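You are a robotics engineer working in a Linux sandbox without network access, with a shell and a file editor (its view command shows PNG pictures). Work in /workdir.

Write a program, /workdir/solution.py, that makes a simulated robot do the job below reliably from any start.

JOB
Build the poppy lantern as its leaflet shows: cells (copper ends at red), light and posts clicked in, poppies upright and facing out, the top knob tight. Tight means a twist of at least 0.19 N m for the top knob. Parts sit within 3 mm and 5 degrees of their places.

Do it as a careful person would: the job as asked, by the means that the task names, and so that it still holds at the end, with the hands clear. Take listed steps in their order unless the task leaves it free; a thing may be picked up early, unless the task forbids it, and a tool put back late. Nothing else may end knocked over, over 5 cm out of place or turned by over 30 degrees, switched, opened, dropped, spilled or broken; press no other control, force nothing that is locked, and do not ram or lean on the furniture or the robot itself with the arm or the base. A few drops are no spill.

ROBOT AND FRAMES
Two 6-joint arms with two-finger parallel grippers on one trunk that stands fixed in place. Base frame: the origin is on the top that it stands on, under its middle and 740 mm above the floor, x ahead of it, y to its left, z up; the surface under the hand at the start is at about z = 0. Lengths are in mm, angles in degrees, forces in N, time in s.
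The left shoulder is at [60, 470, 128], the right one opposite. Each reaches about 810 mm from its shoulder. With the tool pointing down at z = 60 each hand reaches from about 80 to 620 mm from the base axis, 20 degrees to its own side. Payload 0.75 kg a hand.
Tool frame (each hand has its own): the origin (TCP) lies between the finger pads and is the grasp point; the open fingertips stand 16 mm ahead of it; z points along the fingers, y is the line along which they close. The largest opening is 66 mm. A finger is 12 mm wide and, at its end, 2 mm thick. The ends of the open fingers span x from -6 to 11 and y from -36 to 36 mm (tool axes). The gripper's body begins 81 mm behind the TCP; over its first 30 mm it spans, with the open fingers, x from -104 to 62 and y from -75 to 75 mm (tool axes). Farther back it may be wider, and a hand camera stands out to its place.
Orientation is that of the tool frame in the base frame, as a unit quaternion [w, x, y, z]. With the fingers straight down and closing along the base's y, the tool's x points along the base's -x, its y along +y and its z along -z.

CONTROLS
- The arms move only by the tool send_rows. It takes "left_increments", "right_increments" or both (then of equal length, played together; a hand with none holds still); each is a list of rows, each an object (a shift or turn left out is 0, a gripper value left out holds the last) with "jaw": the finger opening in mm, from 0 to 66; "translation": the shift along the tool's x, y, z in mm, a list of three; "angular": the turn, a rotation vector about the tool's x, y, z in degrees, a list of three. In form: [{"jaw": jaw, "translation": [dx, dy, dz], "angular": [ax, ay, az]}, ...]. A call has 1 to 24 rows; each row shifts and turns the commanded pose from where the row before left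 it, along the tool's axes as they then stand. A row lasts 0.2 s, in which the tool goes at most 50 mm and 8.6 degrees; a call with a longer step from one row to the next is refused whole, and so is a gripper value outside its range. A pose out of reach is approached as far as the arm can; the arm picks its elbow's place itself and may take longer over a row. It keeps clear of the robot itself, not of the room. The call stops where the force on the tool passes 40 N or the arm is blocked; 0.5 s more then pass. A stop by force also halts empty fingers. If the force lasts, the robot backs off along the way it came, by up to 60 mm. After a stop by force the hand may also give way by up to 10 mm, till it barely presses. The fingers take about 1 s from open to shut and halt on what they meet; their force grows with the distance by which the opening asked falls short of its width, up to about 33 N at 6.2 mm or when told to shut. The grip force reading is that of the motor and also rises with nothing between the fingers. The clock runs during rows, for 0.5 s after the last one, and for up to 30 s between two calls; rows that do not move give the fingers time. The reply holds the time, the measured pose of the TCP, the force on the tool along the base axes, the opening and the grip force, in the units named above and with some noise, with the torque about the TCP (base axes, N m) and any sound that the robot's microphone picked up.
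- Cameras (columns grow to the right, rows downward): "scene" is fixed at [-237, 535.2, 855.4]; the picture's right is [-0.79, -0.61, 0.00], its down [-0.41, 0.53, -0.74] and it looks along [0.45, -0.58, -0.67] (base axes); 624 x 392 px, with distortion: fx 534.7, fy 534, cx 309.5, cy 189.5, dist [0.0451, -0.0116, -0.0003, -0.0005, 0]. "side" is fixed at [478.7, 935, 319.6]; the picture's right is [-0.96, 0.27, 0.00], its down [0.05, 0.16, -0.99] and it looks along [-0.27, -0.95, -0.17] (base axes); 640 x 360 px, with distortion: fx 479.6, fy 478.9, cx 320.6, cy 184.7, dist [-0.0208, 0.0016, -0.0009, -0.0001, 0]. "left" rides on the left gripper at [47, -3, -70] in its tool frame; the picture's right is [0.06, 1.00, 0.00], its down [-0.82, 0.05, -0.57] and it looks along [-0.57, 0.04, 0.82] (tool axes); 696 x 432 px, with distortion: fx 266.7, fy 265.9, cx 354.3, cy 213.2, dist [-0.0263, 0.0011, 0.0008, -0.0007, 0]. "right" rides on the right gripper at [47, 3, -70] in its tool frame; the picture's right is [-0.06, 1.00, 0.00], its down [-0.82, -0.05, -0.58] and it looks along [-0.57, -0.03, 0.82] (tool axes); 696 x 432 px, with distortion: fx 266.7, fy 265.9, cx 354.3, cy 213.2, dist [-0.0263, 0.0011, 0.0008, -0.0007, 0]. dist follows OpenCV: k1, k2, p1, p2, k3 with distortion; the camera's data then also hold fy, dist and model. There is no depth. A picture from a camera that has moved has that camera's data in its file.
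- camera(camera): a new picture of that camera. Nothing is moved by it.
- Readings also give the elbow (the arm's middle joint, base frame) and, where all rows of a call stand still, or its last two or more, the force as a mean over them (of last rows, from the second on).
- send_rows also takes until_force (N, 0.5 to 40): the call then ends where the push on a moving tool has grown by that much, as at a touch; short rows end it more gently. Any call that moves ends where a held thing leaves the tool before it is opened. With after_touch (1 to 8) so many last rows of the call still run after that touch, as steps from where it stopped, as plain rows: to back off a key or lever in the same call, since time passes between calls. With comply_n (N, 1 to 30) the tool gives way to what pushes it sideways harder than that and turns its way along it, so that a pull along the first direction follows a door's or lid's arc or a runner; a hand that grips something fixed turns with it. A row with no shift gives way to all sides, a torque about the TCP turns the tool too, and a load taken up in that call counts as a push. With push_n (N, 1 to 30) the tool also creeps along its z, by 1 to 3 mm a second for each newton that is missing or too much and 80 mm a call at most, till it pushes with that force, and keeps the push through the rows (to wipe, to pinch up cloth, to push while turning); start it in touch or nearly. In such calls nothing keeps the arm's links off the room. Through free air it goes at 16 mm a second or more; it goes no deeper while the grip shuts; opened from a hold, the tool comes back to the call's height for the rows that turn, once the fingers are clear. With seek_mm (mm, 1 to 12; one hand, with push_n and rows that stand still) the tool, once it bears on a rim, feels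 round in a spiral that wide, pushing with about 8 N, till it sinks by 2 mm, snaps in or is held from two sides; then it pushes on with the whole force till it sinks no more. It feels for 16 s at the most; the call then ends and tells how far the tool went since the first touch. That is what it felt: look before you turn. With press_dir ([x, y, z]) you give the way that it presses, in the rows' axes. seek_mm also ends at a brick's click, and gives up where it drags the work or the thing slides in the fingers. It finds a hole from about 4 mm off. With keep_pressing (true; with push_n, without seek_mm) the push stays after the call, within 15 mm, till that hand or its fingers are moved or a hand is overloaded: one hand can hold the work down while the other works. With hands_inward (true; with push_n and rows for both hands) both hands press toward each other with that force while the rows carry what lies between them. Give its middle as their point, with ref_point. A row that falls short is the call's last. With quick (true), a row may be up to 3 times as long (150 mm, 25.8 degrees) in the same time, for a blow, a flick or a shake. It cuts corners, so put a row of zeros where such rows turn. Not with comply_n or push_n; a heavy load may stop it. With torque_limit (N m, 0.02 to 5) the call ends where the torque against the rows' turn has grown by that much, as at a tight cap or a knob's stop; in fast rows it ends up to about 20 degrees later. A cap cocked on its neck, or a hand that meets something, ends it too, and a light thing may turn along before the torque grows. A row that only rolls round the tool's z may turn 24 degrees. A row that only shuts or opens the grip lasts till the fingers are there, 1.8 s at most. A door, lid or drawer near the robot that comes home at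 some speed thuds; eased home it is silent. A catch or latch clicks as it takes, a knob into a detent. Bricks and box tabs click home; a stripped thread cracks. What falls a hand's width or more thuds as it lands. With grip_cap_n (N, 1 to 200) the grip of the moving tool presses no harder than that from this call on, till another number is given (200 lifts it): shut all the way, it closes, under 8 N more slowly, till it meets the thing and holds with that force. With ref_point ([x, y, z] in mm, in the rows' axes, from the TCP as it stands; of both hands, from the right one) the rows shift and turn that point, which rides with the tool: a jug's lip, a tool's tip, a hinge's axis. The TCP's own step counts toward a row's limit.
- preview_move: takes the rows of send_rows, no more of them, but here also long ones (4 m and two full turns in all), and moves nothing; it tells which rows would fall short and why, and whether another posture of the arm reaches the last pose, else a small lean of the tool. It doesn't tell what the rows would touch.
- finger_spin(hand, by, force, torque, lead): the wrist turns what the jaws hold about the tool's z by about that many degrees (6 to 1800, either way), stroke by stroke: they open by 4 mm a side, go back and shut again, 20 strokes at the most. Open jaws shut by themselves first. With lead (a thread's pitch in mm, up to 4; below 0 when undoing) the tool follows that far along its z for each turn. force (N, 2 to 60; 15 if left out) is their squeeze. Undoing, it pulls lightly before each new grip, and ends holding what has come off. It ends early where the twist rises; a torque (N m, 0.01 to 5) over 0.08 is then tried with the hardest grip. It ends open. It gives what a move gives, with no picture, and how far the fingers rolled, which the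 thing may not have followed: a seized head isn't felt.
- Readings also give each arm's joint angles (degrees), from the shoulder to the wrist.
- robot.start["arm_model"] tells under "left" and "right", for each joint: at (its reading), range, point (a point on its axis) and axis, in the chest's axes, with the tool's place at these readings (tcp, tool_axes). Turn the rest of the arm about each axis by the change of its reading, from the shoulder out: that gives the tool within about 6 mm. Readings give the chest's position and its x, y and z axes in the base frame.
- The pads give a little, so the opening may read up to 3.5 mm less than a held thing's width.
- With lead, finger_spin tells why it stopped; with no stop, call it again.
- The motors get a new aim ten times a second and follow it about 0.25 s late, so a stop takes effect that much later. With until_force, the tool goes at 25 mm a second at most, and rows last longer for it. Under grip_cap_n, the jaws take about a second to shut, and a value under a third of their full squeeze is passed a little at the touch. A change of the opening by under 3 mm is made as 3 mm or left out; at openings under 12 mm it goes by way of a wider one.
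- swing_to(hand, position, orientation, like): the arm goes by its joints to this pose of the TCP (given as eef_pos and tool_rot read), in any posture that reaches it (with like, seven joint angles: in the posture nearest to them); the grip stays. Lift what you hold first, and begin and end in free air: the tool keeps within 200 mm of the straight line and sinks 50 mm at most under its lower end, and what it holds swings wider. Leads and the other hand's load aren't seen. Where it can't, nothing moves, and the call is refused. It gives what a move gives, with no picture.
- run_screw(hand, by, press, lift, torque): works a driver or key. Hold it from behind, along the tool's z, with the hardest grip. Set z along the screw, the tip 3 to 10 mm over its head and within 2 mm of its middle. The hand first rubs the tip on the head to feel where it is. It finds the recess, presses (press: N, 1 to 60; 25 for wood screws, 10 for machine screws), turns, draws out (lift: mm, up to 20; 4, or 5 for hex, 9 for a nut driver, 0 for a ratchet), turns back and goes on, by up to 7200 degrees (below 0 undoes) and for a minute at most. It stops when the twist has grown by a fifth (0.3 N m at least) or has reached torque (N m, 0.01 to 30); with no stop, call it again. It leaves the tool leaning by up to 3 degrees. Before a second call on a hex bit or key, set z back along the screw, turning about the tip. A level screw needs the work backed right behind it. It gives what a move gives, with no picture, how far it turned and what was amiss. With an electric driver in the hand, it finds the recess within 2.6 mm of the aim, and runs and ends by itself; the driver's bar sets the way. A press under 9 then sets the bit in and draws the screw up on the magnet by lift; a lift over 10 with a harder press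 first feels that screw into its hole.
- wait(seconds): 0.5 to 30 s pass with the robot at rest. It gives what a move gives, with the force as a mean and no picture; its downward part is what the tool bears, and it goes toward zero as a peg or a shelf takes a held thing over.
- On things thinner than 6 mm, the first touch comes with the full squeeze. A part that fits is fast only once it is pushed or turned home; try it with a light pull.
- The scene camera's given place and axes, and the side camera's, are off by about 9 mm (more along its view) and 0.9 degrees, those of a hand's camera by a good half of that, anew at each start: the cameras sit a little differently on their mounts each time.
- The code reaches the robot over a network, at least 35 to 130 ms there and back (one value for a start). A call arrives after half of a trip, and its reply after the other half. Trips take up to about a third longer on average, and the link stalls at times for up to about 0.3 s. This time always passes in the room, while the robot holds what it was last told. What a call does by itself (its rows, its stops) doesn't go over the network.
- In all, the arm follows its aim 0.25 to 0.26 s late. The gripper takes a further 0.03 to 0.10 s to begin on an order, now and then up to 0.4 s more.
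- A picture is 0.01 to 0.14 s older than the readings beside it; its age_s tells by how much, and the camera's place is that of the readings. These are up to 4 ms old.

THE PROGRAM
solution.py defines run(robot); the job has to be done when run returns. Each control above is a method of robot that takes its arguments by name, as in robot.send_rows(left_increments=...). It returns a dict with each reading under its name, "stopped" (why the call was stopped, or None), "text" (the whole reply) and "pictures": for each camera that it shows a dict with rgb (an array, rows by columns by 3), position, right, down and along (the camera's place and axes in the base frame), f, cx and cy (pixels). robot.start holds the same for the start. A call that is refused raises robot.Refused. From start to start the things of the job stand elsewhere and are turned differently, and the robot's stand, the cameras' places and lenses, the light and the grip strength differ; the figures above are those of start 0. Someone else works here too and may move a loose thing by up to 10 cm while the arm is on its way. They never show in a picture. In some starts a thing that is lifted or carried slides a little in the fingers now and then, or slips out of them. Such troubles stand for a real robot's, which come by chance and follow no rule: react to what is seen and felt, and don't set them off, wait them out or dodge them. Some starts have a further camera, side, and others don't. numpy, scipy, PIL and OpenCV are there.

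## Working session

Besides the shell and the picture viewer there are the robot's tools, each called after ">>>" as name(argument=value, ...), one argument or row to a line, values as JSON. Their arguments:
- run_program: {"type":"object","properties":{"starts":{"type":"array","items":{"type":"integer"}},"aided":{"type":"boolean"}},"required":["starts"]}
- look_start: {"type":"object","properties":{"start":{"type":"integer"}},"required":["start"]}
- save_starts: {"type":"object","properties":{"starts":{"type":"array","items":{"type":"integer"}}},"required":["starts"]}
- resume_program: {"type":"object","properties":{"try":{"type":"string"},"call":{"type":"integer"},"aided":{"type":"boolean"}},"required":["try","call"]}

Start 0 reads:
time_s: 0.0
left_eef_pos: [396.6, 470.4, 289.9]
left_tool_rot: [-0.007, 0.002, 1.0, 0.001]
left_wrist_force: [-0.6, 0.6, -0.9]
left_torque: [0.0, -0.05, 0.02]
left_width: 66.0
left_gripper_force: 0.0
left_joint angles: [0.0, -2.6, 0.0, 81.2, -0.1, 102.3, -0.2]
left_elbow: [106.1, 470.1, 430.1]
right_eef_pos: [281.4, -365.3, 295.6]
right_tool_rot: [-0.004, 0.0, 1.0, -0.003]
right_wrist_force: [0.1, -0.2, 0.6]
right_torque: [0.01, 0.04, 0.04]
right_width: 66.0
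right_gripper_force: 0.1
right_joint angles: [25.4, -19.9, 0.0, 97.4, -0.1, 103.1, 25.3]
right_elbow: [17.8, -490.1, 430.0]
chest position: [-0.0, 0.0, 128.1]
chest axes: [[1.0, 0.0004, 0.0], [-0.0004, 1.0, 0.0], [0.0, 0.0, 1.0]]
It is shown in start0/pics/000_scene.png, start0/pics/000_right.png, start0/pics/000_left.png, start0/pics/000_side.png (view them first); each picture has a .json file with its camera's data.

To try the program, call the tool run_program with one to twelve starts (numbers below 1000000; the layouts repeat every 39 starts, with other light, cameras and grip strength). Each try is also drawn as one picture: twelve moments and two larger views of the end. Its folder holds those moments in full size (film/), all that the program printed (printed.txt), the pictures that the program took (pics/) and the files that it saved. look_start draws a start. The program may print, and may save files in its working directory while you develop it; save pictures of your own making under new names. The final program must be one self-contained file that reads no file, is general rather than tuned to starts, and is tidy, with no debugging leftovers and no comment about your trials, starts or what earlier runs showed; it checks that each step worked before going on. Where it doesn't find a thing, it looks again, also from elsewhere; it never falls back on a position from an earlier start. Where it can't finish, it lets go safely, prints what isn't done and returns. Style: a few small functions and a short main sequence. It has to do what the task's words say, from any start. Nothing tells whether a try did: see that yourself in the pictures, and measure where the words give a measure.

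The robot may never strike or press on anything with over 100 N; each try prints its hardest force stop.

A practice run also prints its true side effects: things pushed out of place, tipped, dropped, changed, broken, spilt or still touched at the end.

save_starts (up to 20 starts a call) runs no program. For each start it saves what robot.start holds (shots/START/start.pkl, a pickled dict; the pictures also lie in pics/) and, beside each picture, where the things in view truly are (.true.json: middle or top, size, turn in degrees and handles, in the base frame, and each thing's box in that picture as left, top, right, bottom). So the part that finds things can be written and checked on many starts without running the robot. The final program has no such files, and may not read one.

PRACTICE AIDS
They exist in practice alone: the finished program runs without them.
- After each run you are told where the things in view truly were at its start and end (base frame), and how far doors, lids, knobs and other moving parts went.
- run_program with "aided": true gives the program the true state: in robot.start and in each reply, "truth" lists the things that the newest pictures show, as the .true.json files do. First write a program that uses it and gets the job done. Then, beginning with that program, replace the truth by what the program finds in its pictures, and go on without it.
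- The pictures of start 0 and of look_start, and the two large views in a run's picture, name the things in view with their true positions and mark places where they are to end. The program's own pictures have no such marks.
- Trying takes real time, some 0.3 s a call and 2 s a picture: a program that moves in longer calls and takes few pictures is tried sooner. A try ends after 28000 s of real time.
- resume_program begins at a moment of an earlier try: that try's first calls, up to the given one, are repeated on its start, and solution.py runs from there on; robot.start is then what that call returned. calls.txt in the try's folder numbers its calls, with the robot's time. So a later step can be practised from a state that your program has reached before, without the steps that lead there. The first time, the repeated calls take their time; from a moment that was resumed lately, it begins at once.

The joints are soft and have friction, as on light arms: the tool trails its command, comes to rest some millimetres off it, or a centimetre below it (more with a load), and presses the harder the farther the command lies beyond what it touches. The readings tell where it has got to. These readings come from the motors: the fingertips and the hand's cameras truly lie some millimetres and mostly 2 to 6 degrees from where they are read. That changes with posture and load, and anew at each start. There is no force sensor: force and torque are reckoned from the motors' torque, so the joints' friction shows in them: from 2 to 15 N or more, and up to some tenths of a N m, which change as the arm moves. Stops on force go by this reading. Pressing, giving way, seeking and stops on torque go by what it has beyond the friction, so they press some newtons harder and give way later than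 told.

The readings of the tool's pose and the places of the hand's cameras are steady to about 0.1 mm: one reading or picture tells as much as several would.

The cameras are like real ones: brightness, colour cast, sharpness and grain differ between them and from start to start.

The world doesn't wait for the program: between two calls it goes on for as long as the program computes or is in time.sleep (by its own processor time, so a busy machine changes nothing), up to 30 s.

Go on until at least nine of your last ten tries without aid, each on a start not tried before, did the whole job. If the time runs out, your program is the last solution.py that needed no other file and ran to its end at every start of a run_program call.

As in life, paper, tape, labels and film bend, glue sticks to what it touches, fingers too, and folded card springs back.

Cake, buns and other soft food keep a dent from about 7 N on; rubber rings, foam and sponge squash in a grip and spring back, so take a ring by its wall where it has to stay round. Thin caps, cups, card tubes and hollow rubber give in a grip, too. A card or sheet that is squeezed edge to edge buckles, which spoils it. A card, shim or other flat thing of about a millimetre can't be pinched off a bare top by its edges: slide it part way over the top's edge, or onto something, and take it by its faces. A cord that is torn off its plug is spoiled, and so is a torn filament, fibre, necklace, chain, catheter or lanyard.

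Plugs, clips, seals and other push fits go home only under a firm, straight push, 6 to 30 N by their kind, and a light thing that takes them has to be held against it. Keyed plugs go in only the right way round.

```bash
cd /workdir; ls -laR . | head -60; cat start0/pics/*.json; nproc; free -g; python3 -c "import sys,cv2,numpy,scipy;print(sys.version,cv2.__version__,numpy.__version__,scipy.__version__)"
```

```text
.:
total 16
drwxr-xr-x  4 agent agent 4096 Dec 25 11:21 .
drwxr-xr-x 22 root  root  4096 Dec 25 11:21 ..
drwxr-xr-x  2 agent agent 4096 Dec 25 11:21 pics
drwxr-xr-x  3 agent agent 4096 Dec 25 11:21 start0

./pics:
total 8
drwxr-xr-x 2 agent agent 4096 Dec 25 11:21 .
drwxr-xr-x 4 agent agent 4096 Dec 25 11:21 ..

./start0:
total 12
drwxr-xr-x 3 agent agent 4096 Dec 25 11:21 .
drwxr-xr-x 4 agent agent 4096 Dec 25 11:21 ..
drwxr-xr-x 2 agent agent 4096 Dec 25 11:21 pics

./start0/pics:
total 1540
drwxr-xr-x 2 agent agent   4096 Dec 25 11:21 .
drwxr-xr-x 3 agent agent   4096 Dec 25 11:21 ..
-rw-r--r-- 1 agent agent    274 Jan  1  1970 000_left.json
-rw-r--r-- 1 agent agent 415050 Jan  1  1970 000_left.png
-rw-r--r-- 1 agent agent    277 Jan  1  1970 000_right.json
-rw-r--r-- 1 agent agent 411200 Jan  1  1970 000_right.png
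-rw-r--r-- 1 agent agent    276 Jan  1  1970 000_scene.json
-rw-r--r-- 1 agent agent 334536 Jan  1  1970 000_scene.png
-rw-r--r-- 1 agent agent    275 Jan  1  1970 000_side.json
-rw-r--r-- 1 agent agent 383062 Jan  1  1970 000_side.png
{"position": [349.4, 467.5, 360.4], "right": [-0.0567, 0.9984, 0.0047], "down": [0.8253, 0.0443, 0.5629], "along": [0.5619, 0.0358, -0.8265], "f": 266.7, "cx": 354.3, "cy": 213.2, "fy": 265.9, "dist": [-0.0263, 0.0011, 0.0008, -0.0007, 0], "model": "radial", "age_s": 0.091}{"position": [234.7, -362.7, 365.1], "right": [0.0594, 0.9982, -0.0042], "down": [0.8215, -0.0464, 0.5685], "along": [0.5672, -0.0372, -0.8227], "f": 266.7, "cx": 354.3, "cy": 213.2, "fy": 265.9, "dist": [-0.0263, 0.0011, 0.0008, -0.0007, 0], "model": "radial", "age_s": 0.084}{"position": [-237.0, 535.2, 855.4], "right": [-0.7899, -0.6132, 0.0], "down": [-0.4129, 0.5319, -0.7393], "along": [0.4533, -0.584, -0.6734], "f": 534.7, "cx": 309.5, "cy": 189.5, "fy": 534.0, "dist": [0.0451, -0.0116, -0.0003, -0.0005, 0], "model": "radial", "age_s": 0.097}{"position": [478.7, 935.0, 319.6], "right": [-0.9616, 0.2743, 0.0], "down": [0.0455, 0.1595, -0.9861], "along": [-0.2705, -0.9483, -0.1659], "f": 479.6, "cx": 320.6, "cy": 184.7, "fy": 478.9, "dist": [-0.0208, 0.0016, -0.0009, -0.0001, 0], "model": "radial", "age_s": 0.091}2
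               total        used        free      shared  buff/cache   available
Mem:               3           0           3           0           0           3
Swap:              0           0           0
3.13.15 (main, Aug  5 2026, 12:25:43) [GCC 15.3.0] 4.12.0 2.3.5 1.16.1
```

View /workdir/start0/pics/000_scene.png

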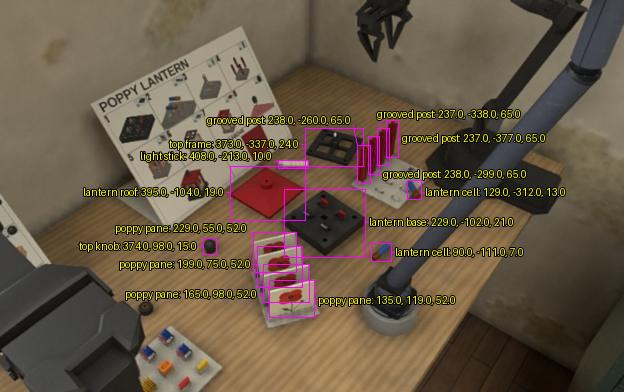

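View /workdir/start0/pics/000_right.png

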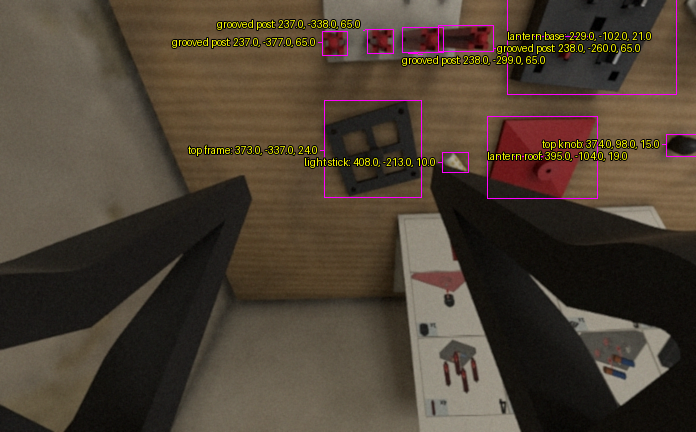

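View /workdir/start0/pics/000_left.png

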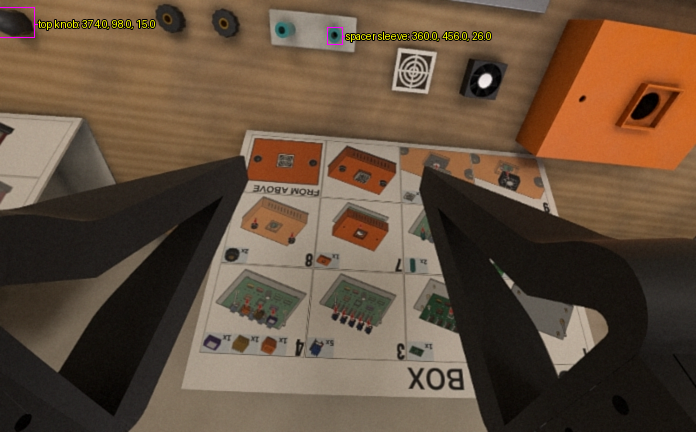

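View /workdir/start0/pics/000_side.png

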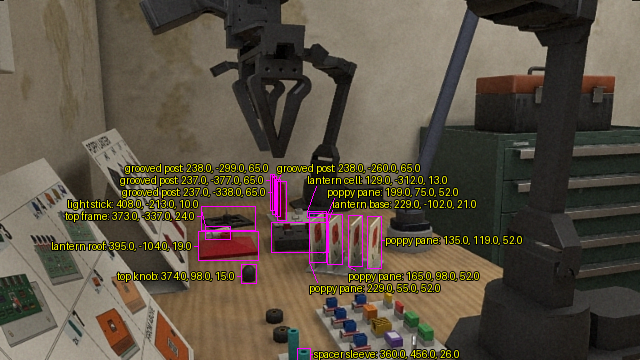

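>>> save_starts(
  starts=[0,1,2,3,4,5,6,7,8,9,10,11,12,13,14,15,16,17,18,19],
)

```text
shots/0: start.pkl, pics/000_scene.true.json, pics/000_right.true.json, pics/000_left.true.json, pics/000_side.true.json
shots/1: start.pkl, pics/000_scene.true.json, pics/000_right.true.json, pics/000_left.true.json, pics/000_side.true.json
shots/2: start.pkl, pics/000_scene.true.json, pics/000_right.true.json, pics/000_left.true.json, pics/000_side.true.json
shots/3: start.pkl, pics/000_scene.true.json, pics/000_right.true.json, pics/000_left.true.json, pics/000_side.true.json
shots/4: start.pkl, pics/000_scene.true.json, pics/000_right.true.json, pics/000_left.true.json, pics/000_side.true.json
shots/5: start.pkl, pics/000_scene.true.json, pics/000_right.true.json, pics/000_left.true.json, pics/000_side.true.json
shots/6: start.pkl, pics/000_scene.true.json, pics/000_right.true.json, pics/000_left.true.json, pics/000_side.true.json
shots/7: start.pkl, pics/000_scene.true.json, pics/000_right.true.json, pics/000_left.true.json, pics/000_side.true.json
shots/8: start.pkl, pics/000_scene.true.json, pics/000_right.true.json, pics/000_left.true.json, pics/000_side.true.json
shots/9: start.pkl, pics/000_scene.true.json, pics/000_right.true.json, pics/000_left.true.json, pics/000_side.true.json
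shots/10: start.pkl, pics/000_scene.true.json, pics/000_right.true.json, pics/000_left.true.json, pics/000_side.true.json
shots/11: start.pkl, pics/000_scene.true.json, pics/000_right.true.json, pics/000_left.true.json, pics/000_side.true.json
shots/12: start.pkl, pics/000_scene.true.json, pics/000_right.true.json, pics/000_left.true.json, pics/000_side.true.json
shots/13: start.pkl, pics/000_scene.true.json, pics/000_right.true.json, pics/000_left.true.json, pics/000_side.true.json
shots/14: start.pkl, pics/000_scene.true.json, pics/000_right.true.json, pics/000_left.true.json, pics/000_side.true.json
shots/15: start.pkl, pics/000_scene.true.json, pics/000_right.true.json, pics/000_left.true.json, pics/000_side.true.json
shots/16: start.pkl, pics/000_scene.true.json, pics/000_right.true.json, pics/000_left.true.json, pics/000_side.true.json
shots/17: start.pkl, pics/000_scene.true.json, pics/000_right.true.json, pics/000_left.true.json, pics/000_side.true.json
shots/18: start.pkl, pics/000_scene.true.json, pics/000_right.true.json, pics/000_left.true.json, pics/000_side.true.json
shots/19: start.pkl, pics/000_scene.true.json, pics/000_right.true.json, pics/000_left.true.json, pics/000_side.true.json
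```

>>> look_start(
  start=1,
)

```text
time_s: 0.0
left_eef_pos: [395.2, 469.7, 203.1]
left_tool_rot: [-0.007, 0.0, 1.0, 0.001]
left_wrist_force: [-0.6, 0.0, -0.3]
left_torque: [-0.01, -0.03, 0.01]
left_width: 65.9
left_gripper_force: 0.0
left_joint angles: [0.1, -3.8, 0.0, 99.3, -0.1, 85.4, 0.1]
left_elbow: [99.1, 470.0, 431.0]
right_eef_pos: [346.9, -373.8, 324.1]
right_tool_rot: [-0.005, -0.001, 1.0, -0.003]
right_wrist_force: [-0.3, 0.2, 0.1]
right_torque: [-0.01, 0.0, 0.02]
right_width: 65.9
right_gripper_force: 0.0
right_joint angles: [18.6, -7.7, 0.0, 80.2, -0.1, 108.3, 18.4]
right_elbow: [78.0, -464.1, 433.0]
chest position: [0.1, -0.0, 128.0]
chest axes: [[1.0, 0.0, 0.0], [0.0, 1.0, 0.0], [0.0, 0.0, 1.0]]
pictures: runs/002_start1/pics/000_scene.png, runs/002_start1/pics/000_right.png, runs/002_start1/pics/000_left.png, runs/002_start1/pics/000_side.png
```

```bash
cd /workdir; ls shots/0/pics runs/002_start1/*; for c in scene right left side; do echo; echo $c; cat shots/0/pics/000_$c.true.json; done; python3 -c "
import pickle
d=pickle.load(open('shots/0/start.pkl','rb'))
for k,v in d.items():
    if k=='pictures':
        for c,p in v.items(): print(c,{a:(b if a!='rgb' else b.shape) for a,b in p.items()})
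    else: print(k,repr(v))
"
```

```text
runs/002_start1/pics:
000_left.json
000_left.png
000_right.json
000_right.png
000_scene.json
000_scene.png
000_side.json
000_side.png

shots/0/pics:
000_left.json
000_left.png
000_left.true.json
000_right.json
000_right.png
000_right.true.json
000_scene.json
000_scene.png
000_scene.true.json
000_side.json
000_side.png
000_side.true.json

scene
{"time_s": 0.0, "things": [{"name": "lantern base", "centre": [229.0, -102.0, 21.0], "size": [124.0, 124.0, 41.0], "yaw": -97.0, "tilt": 0, "foot_top_z": [0.0, 41.0], "box": [284, 189, 365, 257]}, {"name": "poppy pane", "centre": [135.0, 119.0, 52.0], "size": [82.0, 3.0, 92.0], "yaw": -124.0, "tilt": 3, "foot_top_z": [6.0, 99.0], "box": [269, 280, 314, 317]}, {"name": "poppy pane", "centre": [165.0, 98.0, 52.0], "size": [82.0, 3.0, 92.0], "yaw": -124.0, "tilt": 3, "foot_top_z": [6.0, 99.0], "box": [263, 264, 309, 302]}, {"name": "poppy pane", "centre": [199.0, 75.0, 52.0], "size": [82.0, 3.0, 92.0], "yaw": -124.0, "tilt": 3, "foot_top_z": [6.0, 99.0], "box": [257, 246, 302, 287]}, {"name": "poppy pane", "centre": [229.0, 55.0, 52.0], "size": [82.0, 3.0, 92.0], "yaw": -124.0, "tilt": 3, "foot_top_z": [6.0, 99.0], "box": [253, 232, 296, 272]}, {"name": "top frame", "centre": [373.0, -337.0, 24.0], "size": [112.0, 112.0, 48.0], "yaw": -166.0, "tilt": 0, "foot_top_z": [0.0, 48.0], "box": [305, 128, 363, 166]}, {"name": "lantern roof", "centre": [395.0, -104.0, 19.0], "size": [122.0, 122.0, 37.0], "yaw": -91.0, "tilt": 0, "foot_top_z": [0.0, 37.0], "box": [230, 166, 305, 220]}, {"name": "lantern cell", "centre": [90.0, -111.0, 7.0], "size": [50.0, 14.0, 14.0], "yaw": 85.0, "tilt": 0, "foot_top_z": [0.0, 14.0], "box": [371, 243, 391, 261]}, {"name": "lantern cell", "centre": [129.0, -312.0, 13.0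], "size": [50.0, 14.0, 14.0], "yaw": 145.0, "tilt": 9, "foot_top_z": [5.0, 21.0], "box": [407, 180, 421, 199]}, {"name": "light stick", "centre": [408.0, -213.0, 10.0], "size": [21.0, 21.0, 72.0], "yaw": -140.0, "tilt": 92, "foot_top_z": [-2.0, 22.0], "box": [278, 160, 308, 168]}, {"name": "grooved post", "centre": [238.0, -260.0, 65.0], "size": [16.0, 16.0, 115.0], "yaw": -90.0, "tilt": 0, "foot_top_z": [7.0, 122.0], "box": [357, 145, 370, 183]}, {"name": "grooved post", "centre": [238.0, -299.0, 65.0], "size": [16.0, 16.0, 115.0], "yaw": -90.0, "tilt": 0, "foot_top_z": [7.0, 122.0], "box": [368, 136, 379, 174]}, {"name": "grooved post", "centre": [237.0, -338.0, 65.0], "size": [16.0, 16.0, 115.0], "yaw": -90.0, "tilt": 0, "foot_top_z": [7.0, 122.0], "box": [377, 128, 389, 165]}, {"name": "grooved post", "centre": [237.0, -377.0, 65.0], "size": [16.0, 16.0, 115.0], "yaw": -90.0, "tilt": 0, "foot_top_z": [7.0, 122.0], "box": [386, 120, 398, 157]}, {"name": "top knob", "centre": [374.0, 98.0, 15.0], "size": [26.0, 26.0, 30.0], "yaw": 141.0, "tilt": 0, "foot_top_z": [0.0, 30.0], "box": [203, 238, 216, 254]}, {"name": "spacer sleeve", "centre": [360.0, 456.0, 26.0], "size": [14.0, 14.0, 40.0], "yaw": 90.0, "tilt": 0, "foot_top_z": [6.0, 46.0]}]}
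right
{"time_s": 0.0, "things": [{"name": "lantern base", "centre": [229.0, -102.0, 21.0], "size": [124.0, 124.0, 41.0], "yaw": -97.0, "tilt": 0, "foot_top_z": [0.0, 41.0], "box": [507, -16, 676, 94]}, {"name": "poppy pane", "centre": [135.0, 119.0, 52.0], "size": [82.0, 3.0, 92.0], "yaw": -124.0, "tilt": 3, "foot_top_z": [6.0, 99.0]}, {"name": "poppy pane", "centre": [165.0, 98.0, 52.0], "size": [82.0, 3.0, 92.0], "yaw": -124.0, "tilt": 3, "foot_top_z": [6.0, 99.0]}, {"name": "poppy pane", "centre": [199.0, 75.0, 52.0], "size": [82.0, 3.0, 92.0], "yaw": -124.0, "tilt": 3, "foot_top_z": [6.0, 99.0]}, {"name": "poppy pane", "centre": [229.0, 55.0, 52.0], "size": [82.0, 3.0, 92.0], "yaw": -124.0, "tilt": 3, "foot_top_z": [6.0, 99.0]}, {"name": "top frame", "centre": [373.0, -337.0, 24.0], "size": [112.0, 112.0, 48.0], "yaw": -166.0, "tilt": 0, "foot_top_z": [0.0, 48.0], "box": [324, 100, 421, 197]}, {"name": "lantern roof", "centre": [395.0, -104.0, 19.0], "size": [122.0, 122.0, 37.0], "yaw": -91.0, "tilt": 0, "foot_top_z": [0.0, 37.0], "box": [487, 116, 597, 198]}, {"name": "lantern cell", "centre": [90.0, -111.0, 7.0], "size": [50.0, 14.0, 14.0], "yaw": 85.0, "tilt": 0, "foot_top_z": [0.0, 14.0]}, {"name": "lantern cell", "centre": [129.0, -312.0, 13.0], "size": [50.0, 14.0, 14.0], "yaw": 145.0, "tilt": 9, "foot_top_z": [5.0, 21.0]}, {"name": "light stick", "centre": [408.0, -213.0, 10.0], "size": [21.0, 21.0, 72.0], "yaw": -140.0, "tilt": 92, "foot_top_z": [-2.0, 22.0], "box": [442, 152, 468, 172]}, {"name": "grooved post", "centre": [238.0, -260.0, 65.0], "size": [16.0, 16.0, 115.0], "yaw": -90.0, "tilt": 0, "foot_top_z": [7.0, 122.0], "box": [438, 25, 493, 51]}, {"name": "grooved post", "centre": [238.0, -299.0, 65.0], "size": [16.0, 16.0, 115.0], "yaw": -90.0, "tilt":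 0, "foot_top_z": [7.0, 122.0], "box": [402, 27, 443, 52]}, {"name": "grooved post", "centre": [237.0, -338.0, 65.0], "size": [16.0, 16.0, 115.0], "yaw": -90.0, "tilt": 0, "foot_top_z": [7.0, 122.0], "box": [367, 29, 393, 53]}, {"name": "grooved post", "centre": [237.0, -377.0, 65.0], "size": [16.0, 16.0, 115.0], "yaw": -90.0, "tilt": 0, "foot_top_z": [7.0, 122.0], "box": [322, 31, 347, 55]}, {"name": "top knob", "centre": [374.0, 98.0, 15.0], "size": [26.0, 26.0, 30.0], "yaw": 141.0, "tilt": 0, "foot_top_z": [0.0, 30.0], "box": [666, 134, 700, 156]}, {"name": "spacer sleeve", "centre": [360.0, 456.0, 26.0], "size": [14.0, 14.0, 40.0], "yaw": 90.0, "tilt": 0, "foot_top_z": [6.0, 46.0]}]}
left
{"time_s": 0.0, "things": [{"name": "lantern base", "centre": [229.0, -102.0, 21.0], "size": [124.0, 124.0, 41.0], "yaw": -97.0, "tilt": 0, "foot_top_z": [0.0, 41.0]}, {"name": "poppy pane", "centre": [135.0, 119.0, 52.0], "size": [82.0, 3.0, 92.0], "yaw": -124.0, "tilt": 3, "foot_top_z": [6.0, 99.0]}, {"name": "poppy pane", "centre": [165.0, 98.0, 52.0], "size": [82.0, 3.0, 92.0], "yaw": -124.0, "tilt": 3, "foot_top_z": [6.0, 99.0]}, {"name": "poppy pane", "centre": [199.0, 75.0, 52.0], "size": [82.0, 3.0, 92.0], "yaw": -124.0, "tilt": 3, "foot_top_z": [6.0, 99.0]}, {"name": "poppy pane", "centre": [229.0, 55.0, 52.0], "size": [82.0, 3.0, 92.0], "yaw": -124.0, "tilt": 3, "foot_top_z": [6.0, 99.0]}, {"name": "top frame", "centre": [373.0, -337.0, 24.0], "size": [112.0, 112.0, 48.0], "yaw": -166.0, "tilt": 0, "foot_top_z": [0.0, 48.0]}, {"name": "lantern roof", "centre": [395.0, -104.0, 19.0], "size": [122.0, 122.0, 37.0], "yaw": -91.0, "tilt": 0, "foot_top_z": [0.0, 37.0]}, {"name": "lantern cell", "centre": [90.0, -111.0, 7.0], "size": [50.0, 14.0, 14.0], "yaw": 85.0, "tilt": 0, "foot_top_z":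 [0.0, 14.0]}, {"name": "lantern cell", "centre": [129.0, -312.0, 13.0], "size": [50.0, 14.0, 14.0], "yaw": 145.0, "tilt": 9, "foot_top_z": [5.0, 21.0]}, {"name": "light stick", "centre": [408.0, -213.0, 10.0], "size": [21.0, 21.0, 72.0], "yaw": -140.0, "tilt": 92, "foot_top_z": [-2.0, 22.0]}, {"name": "grooved post", "centre": [238.0, -260.0, 65.0], "size": [16.0, 16.0, 115.0], "yaw": -90.0, "tilt": 0, "foot_top_z": [7.0, 122.0]}, {"name": "grooved post", "centre": [238.0, -299.0, 65.0], "size": [16.0, 16.0, 115.0], "yaw": -90.0, "tilt": 0, "foot_top_z": [7.0, 122.0]}, {"name": "grooved post", "centre": [237.0, -338.0, 65.0], "size": [16.0, 16.0, 115.0], "yaw": -90.0, "tilt": 0, "foot_top_z": [7.0, 122.0]}, {"name": "grooved post", "centre": [237.0, -377.0, 65.0], "size": [16.0, 16.0, 115.0], "yaw": -90.0, "tilt": 0, "foot_top_z": [7.0, 122.0]}, {"name": "top knob", "centre": [374.0, 98.0, 15.0], "size": [26.0, 26.0, 30.0], "yaw": 141.0, "tilt": 0, "foot_top_z": [0.0, 30.0], "box": [-5, 7, 34, 37]}, {"name": "spacer sleeve", "centre": [360.0, 456.0, 26.0], "size": [14.0, 14.0, 40.0], "yaw": 90.0, "tilt": 0, "foot_top_z": [6.0, 46.0], "box": [327, 27, 342, 44]}]}
side
{"time_s": 0.0, "things": [{"name": "lantern base", "centre": [229.0, -102.0, 21.0], "size": [124.0, 124.0, 41.0], "yaw": -97.0, "tilt": 0, "foot_top_z": [0.0, 41.0], "box": [271, 222, 328, 252]}, {"name": "poppy pane", "centre": [135.0, 119.0, 52.0], "size": [82.0, 3.0, 92.0], "yaw": -124.0, "tilt": 3, "foot_top_z": [6.0, 99.0], "box": [367, 216, 381, 268]}, {"name": "poppy pane", "centre": [165.0, 98.0, 52.0], "size": [82.0, 3.0, 92.0], "yaw": -124.0, "tilt": 3, "foot_top_z": [6.0, 99.0], "box": [348, 215, 362, 266]}, {"name": "poppy pane", "centre": [199.0, 75.0, 52.0], "size": [82.0, 3.0, 92.0], "yaw":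 -124.0, "tilt": 3, "foot_top_z": [6.0, 99.0], "box": [327, 214, 342, 264]}, {"name": "poppy pane", "centre": [229.0, 55.0, 52.0], "size": [82.0, 3.0, 92.0], "yaw": -124.0, "tilt": 3, "foot_top_z": [6.0, 99.0], "box": [309, 213, 326, 262]}, {"name": "top frame", "centre": [373.0, -337.0, 24.0], "size": [112.0, 112.0, 48.0], "yaw": -166.0, "tilt": 0, "foot_top_z": [0.0, 48.0], "box": [201, 206, 255, 230]}, {"name": "lantern roof", "centre": [395.0, -104.0, 19.0], "size": [122.0, 122.0, 37.0], "yaw": -91.0, "tilt": 0, "foot_top_z": [0.0, 37.0], "box": [198, 231, 258, 260]}, {"name": "lantern cell", "centre": [90.0, -111.0, 7.0], "size": [50.0, 14.0, 14.0], "yaw": 85.0, "tilt": 0, "foot_top_z": [0.0, 14.0]}, {"name": "lantern cell", "centre": [129.0, -312.0, 13.0], "size": [50.0, 14.0, 14.0], "yaw": 145.0, "tilt": 9, "foot_top_z": [5.0, 21.0], "box": [307, 211, 326, 217]}, {"name": "light stick", "centre": [408.0, -213.0, 10.0], "size": [21.0, 21.0, 72.0], "yaw": -140.0, "tilt": 92, "foot_top_z": [-2.0, 22.0], "box": [205, 226, 230, 239]}, {"name": "grooved post", "centre": [238.0, -260.0, 65.0], "size": [16.0, 16.0, 115.0], "yaw": -90.0, "tilt": 0, "foot_top_z": [7.0, 122.0], "box": [277, 181, 286, 220]}, {"name": "grooved post", "centre": [238.0, -299.0, 65.0], "size": [16.0, 16.0, 115.0], "yaw": -90.0, "tilt": 0, "foot_top_z": [7.0, 122.0], "box": [275, 179, 280, 216]}, {"name": "grooved post", "centre": [237.0, -338.0, 65.0], "size": [16.0, 16.0, 115.0], "yaw": -90.0, "tilt": 0, "foot_top_z": [7.0, 122.0], "box": [272, 176, 276, 214]}, {"name": "grooved post", "centre": [237.0, -377.0, 65.0], "size": [16.0, 16.0, 115.0], "yaw": -90.0, "tilt": 0, "foot_top_z": [7.0, 122.0], "box": [270, 174, 274, 210]}, {"name": "top knob", "centre": [374.0, 98.0, 15.0], "size": [26.0, 26.0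, 30.0], "yaw": 141.0, "tilt": 0, "foot_top_z": [0.0, 30.0], "box": [241, 264, 256, 283]}, {"name": "spacer sleeve", "centre": [360.0, 456.0, 26.0], "size": [14.0, 14.0, 40.0], "yaw": 90.0, "tilt": 0, "foot_top_z": [6.0, 46.0], "box": [297, 348, 310, 370]}]}stopped None
text 'time_s: 0.0\nleft_eef_pos: [396.6, 470.4, 289.9]\nleft_tool_rot: [-0.007, 0.002, 1.0, 0.001]\nleft_wrist_force: [-0.6, 0.6, -0.9]\nleft_torque: [0.0, -0.05, 0.02]\nleft_width: 66.0\nleft_gripper_force: 0.0\nleft_joint angles: [0.0, -2.6, 0.0, 81.2, -0.1, 102.3, -0.2]\nleft_elbow: [106.1, 470.1, 430.1]\nright_eef_pos: [281.4, -365.3, 295.6]\nright_tool_rot: [-0.004, 0.0, 1.0, -0.003]\nright_wrist_force: [0.1, -0.2, 0.6]\nright_torque: [0.01, 0.04, 0.04]\nright_width: 66.0\nright_gripper_force: 0.1\nright_joint angles: [25.4, -19.9, 0.0, 97.4, -0.1, 103.1, 25.3]\nright_elbow: [17.8, -490.1, 430.0]\nchest position: [-0.0, 0.0, 128.1]\nchest axes: [[1.0, 0.0004, 0.0], [-0.0004, 1.0, 0.0], [0.0, 0.0, 1.0]]'
time_s 0.0
left_eef_pos [396.6, 470.4, 289.9]
left_tool_rot [-0.007, 0.002, 1.0, 0.001]
left_wrist_force [-0.6, 0.6, -0.9]
left_torque [0.0, -0.05, 0.02]
left_width 66.0
left_gripper_force 0.0
left_joint angles [0.0, -2.6, 0.0, 81.2, -0.1, 102.3, -0.2]
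left_elbow [106.1, 470.1, 430.1]
right_eef_pos [281.4, -365.3, 295.6]
right_tool_rot [-0.004, 0.0, 1.0, -0.003]
right_wrist_force [0.1, -0.2, 0.6]
right_torque [0.01, 0.04, 0.04]
right_width 66.0
right_gripper_force 0.1
right_joint angles [25.4, -19.9, 0.0, 97.4, -0.1, 103.1, 25.3]
right_elbow [17.8, -490.1, 430.0]
chest position [-0.0, 0.0, 128.1]
chest axes [[1.0, 0.0004, 0.0], [-0.0004, 1.0, 0.0], [0.0, 0.0, 1.0]]
scene {'position': array([-237. ,  535.2,  855.4]), 'right': array([-0.7899, -0.6132,  0.    ]), 'down': array([-0.4129,  0.5319, -0.7393]), 'along': array([ 0.4533, -0.584 , -0.6734]), 'f': 534.7, 'cx': 309.5, 'cy': 189.5, 'fy': 534.0, 'dist': array([ 0.0451, -0.0116, -0.0003, -0.0005,  0.    ]), 'model': 'radial', 'age_s': 0.097, 'rgb': (392, 624, 3)}
right {'position': array([ 234.7, -362.7,  365.1]), 'right': array([ 0.0594,  0.9982, -0.0042]), 'down': array([ 0.8215, -0.0464,  0.5685]), 'along': array([ 0.5672, -0.0372, -0.8227]), 'f': 266.7, 'cx': 354.3, 'cy': 213.2, 'fy': 265.9, 'dist': array([-0.0263,  0.0011,  0.0008, -0.0007,  0.    ]), 'model': 'radial', 'age_s': 0.084, 'rgb': (432, 696, 3)}
left {'position': array([349.4, 467.5, 360.4]), 'right': array([-0.0567,  0.9984,  0.0047]), 'down': array([0.8253, 0.0443, 0.5629]), 'along': array([ 0.5619,  0.0358, -0.8265]), 'f': 266.7, 'cx': 354.3, 'cy': 213.2, 'fy': 265.9, 'dist': array([-0.0263,  0.0011,  0.0008, -0.0007,  0.    ]), 'model': 'radial', 'age_s': 0.091, 'rgb': (432, 696, 3)}
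side {'position': array([478.7, 935. , 319.6]), 'right': array([-0.9616,  0.2743,  0.    ]), 'down': array([ 0.0455,  0.1595, -0.9861]), 'along': array([-0.2705, -0.9483, -0.1659]), 'f': 479.6, 'cx': 320.6, 'cy': 184.7, 'fy': 478.9, 'dist': array([-0.0208,  0.0016, -0.0009, -0.0001,  0.    ]), 'model': 'radial', 'age_s': 0.091, 'rgb': (360, 640, 3)}
arm_model {'left': {'at': [0.02, -2.64, 0.0, 81.24, -0.12, 102.29, -0.24], 'range': [[-175.0, 175.0], [-104.0, 70.0], [0.0, 0.0], [2.0, 178.0], [-175.0, 175.0], [-105.0, 126.0], [-175.0, 175.0]], 'point': [[60.0, 470.0, -48.0], [60.0, 470.0, 0.0], [60.0, 470.0, 0.0], [105.7, 470.0, 302.5], [301.7, 469.9, 342.0], [399.8, 469.9, 361.8], [398.1, 470.1, 257.0]], 'axis': [[0.0, 0.0, -1.0], [0.0003, 1.0, 0.0], [0.0, 0.0, 0.0], [0.0003, 1.0, 0.0], [-0.9803, 0.0003, -0.1977], [-0.0002, 1.0, 0.0021], [0.0156, -0.0021, 0.9999]], 'slides': [False, False, False, False, False, False, False], 'tcp': [396.7, 470.3, 162.0], 'tool_axes': [[-0.9999, 0.0033, 0.0148], [0.0033, 1.0, 0.0021], [-0.0148, 0.0021, -0.9999]]}, 'right': {'at': [25.36, -19.92, 0.0, 97.43, -0.05, 103.09, 25.28], 'range': [[-175.0, 175.0], [-104.0, 70.0], [0.0, 0.0], [2.0, 178.0], [-175.0, 175.0], [-105.0, 126.0], [-175.0, 175.0]], 'point': [[60.0, -470.0, -48.0], [60.0, -470.0, 0.0], [60.0, -470.0, 0.0], [18.2, -489.8, 302.4], [194.7, -406.2, 345.6], [282.9, -364.4, 367.2], [282.0, -364.9, 262.5]], 'axis': [[0.0, 0.0, 1.0], [-0.4283, 0.9036, 0.0], [0.0, 0.0, 0.0], [-0.4283, 0.9036, 0.0], [0.8823, 0.4181, 0.2162], [-0.4281, 0.9037, -0.0009], [-0.0091, -0.0053, -0.9999]], 'slides': [False, False, False, False, False, False, False], 'tcp': [281.2, -365.4, 167.5], 'tool_axes': [[-1.0, -0.0003, 0.0083], [-0.0003, 1.0, -0.0053], [-0.0083, -0.0053, -1.0]]}}
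```

>>> save_starts(
  starts=[20,21,22,23,24,25,26,27,28,29,30,31,32,33,34,35,36,37,38],
)

```text
shots/20: start.pkl, pics/000_scene.true.json, pics/000_right.true.json, pics/000_left.true.json, pics/000_side.true.json
shots/21: start.pkl, pics/000_scene.true.json, pics/000_right.true.json, pics/000_left.true.json, pics/000_side.true.json
shots/22: start.pkl, pics/000_scene.true.json, pics/000_right.true.json, pics/000_left.true.json, pics/000_side.true.json
shots/23: start.pkl, pics/000_scene.true.json, pics/000_right.true.json, pics/000_left.true.json, pics/000_side.true.json
shots/24: start.pkl, pics/000_scene.true.json, pics/000_right.true.json, pics/000_left.true.json, pics/000_side.true.json
shots/25: start.pkl, pics/000_scene.true.json, pics/000_right.true.json, pics/000_left.true.json, pics/000_side.true.json
shots/26: start.pkl, pics/000_scene.true.json, pics/000_right.true.json, pics/000_left.true.json, pics/000_side.true.json
shots/27: start.pkl, pics/000_scene.true.json, pics/000_right.true.json, pics/000_left.true.json, pics/000_side.true.json
shots/28: start.pkl, pics/000_scene.true.json, pics/000_right.true.json, pics/000_left.true.json, pics/000_side.true.json
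shots/29: start.pkl, pics/000_scene.true.json, pics/000_right.true.json, pics/000_left.true.json, pics/000_side.true.json
shots/30: start.pkl, pics/000_scene.true.json, pics/000_right.true.json, pics/000_left.true.json, pics/000_side.true.json
shots/31: start.pkl, pics/000_scene.true.json, pics/000_right.true.json, pics/000_left.true.json, pics/000_side.true.json
shots/32: start.pkl, pics/000_scene.true.json, pics/000_right.true.json, pics/000_left.true.json, pics/000_side.true.json
shots/33: start.pkl, pics/000_scene.true.json, pics/000_right.true.json, pics/000_left.true.json, pics/000_side.true.json
shots/34: start.pkl, pics/000_scene.true.json, pics/000_right.true.json, pics/000_left.true.json, pics/000_side.true.json
shots/35: start.pkl, pics/000_scene.true.json, pics/000_right.true.json, pics/000_left.true.json, pics/000_side.true.json
shots/36: start.pkl, pics/000_scene.true.json, pics/000_right.true.json, pics/000_left.true.json, pics/000_side.true.json
shots/37: start.pkl, pics/000_scene.true.json, pics/000_right.true.json, pics/000_left.true.json, pics/000_side.true.json
shots/38: start.pkl, pics/000_scene.true.json, pics/000_right.true.json, pics/000_left.true.json, pics/000_side.true.json
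```

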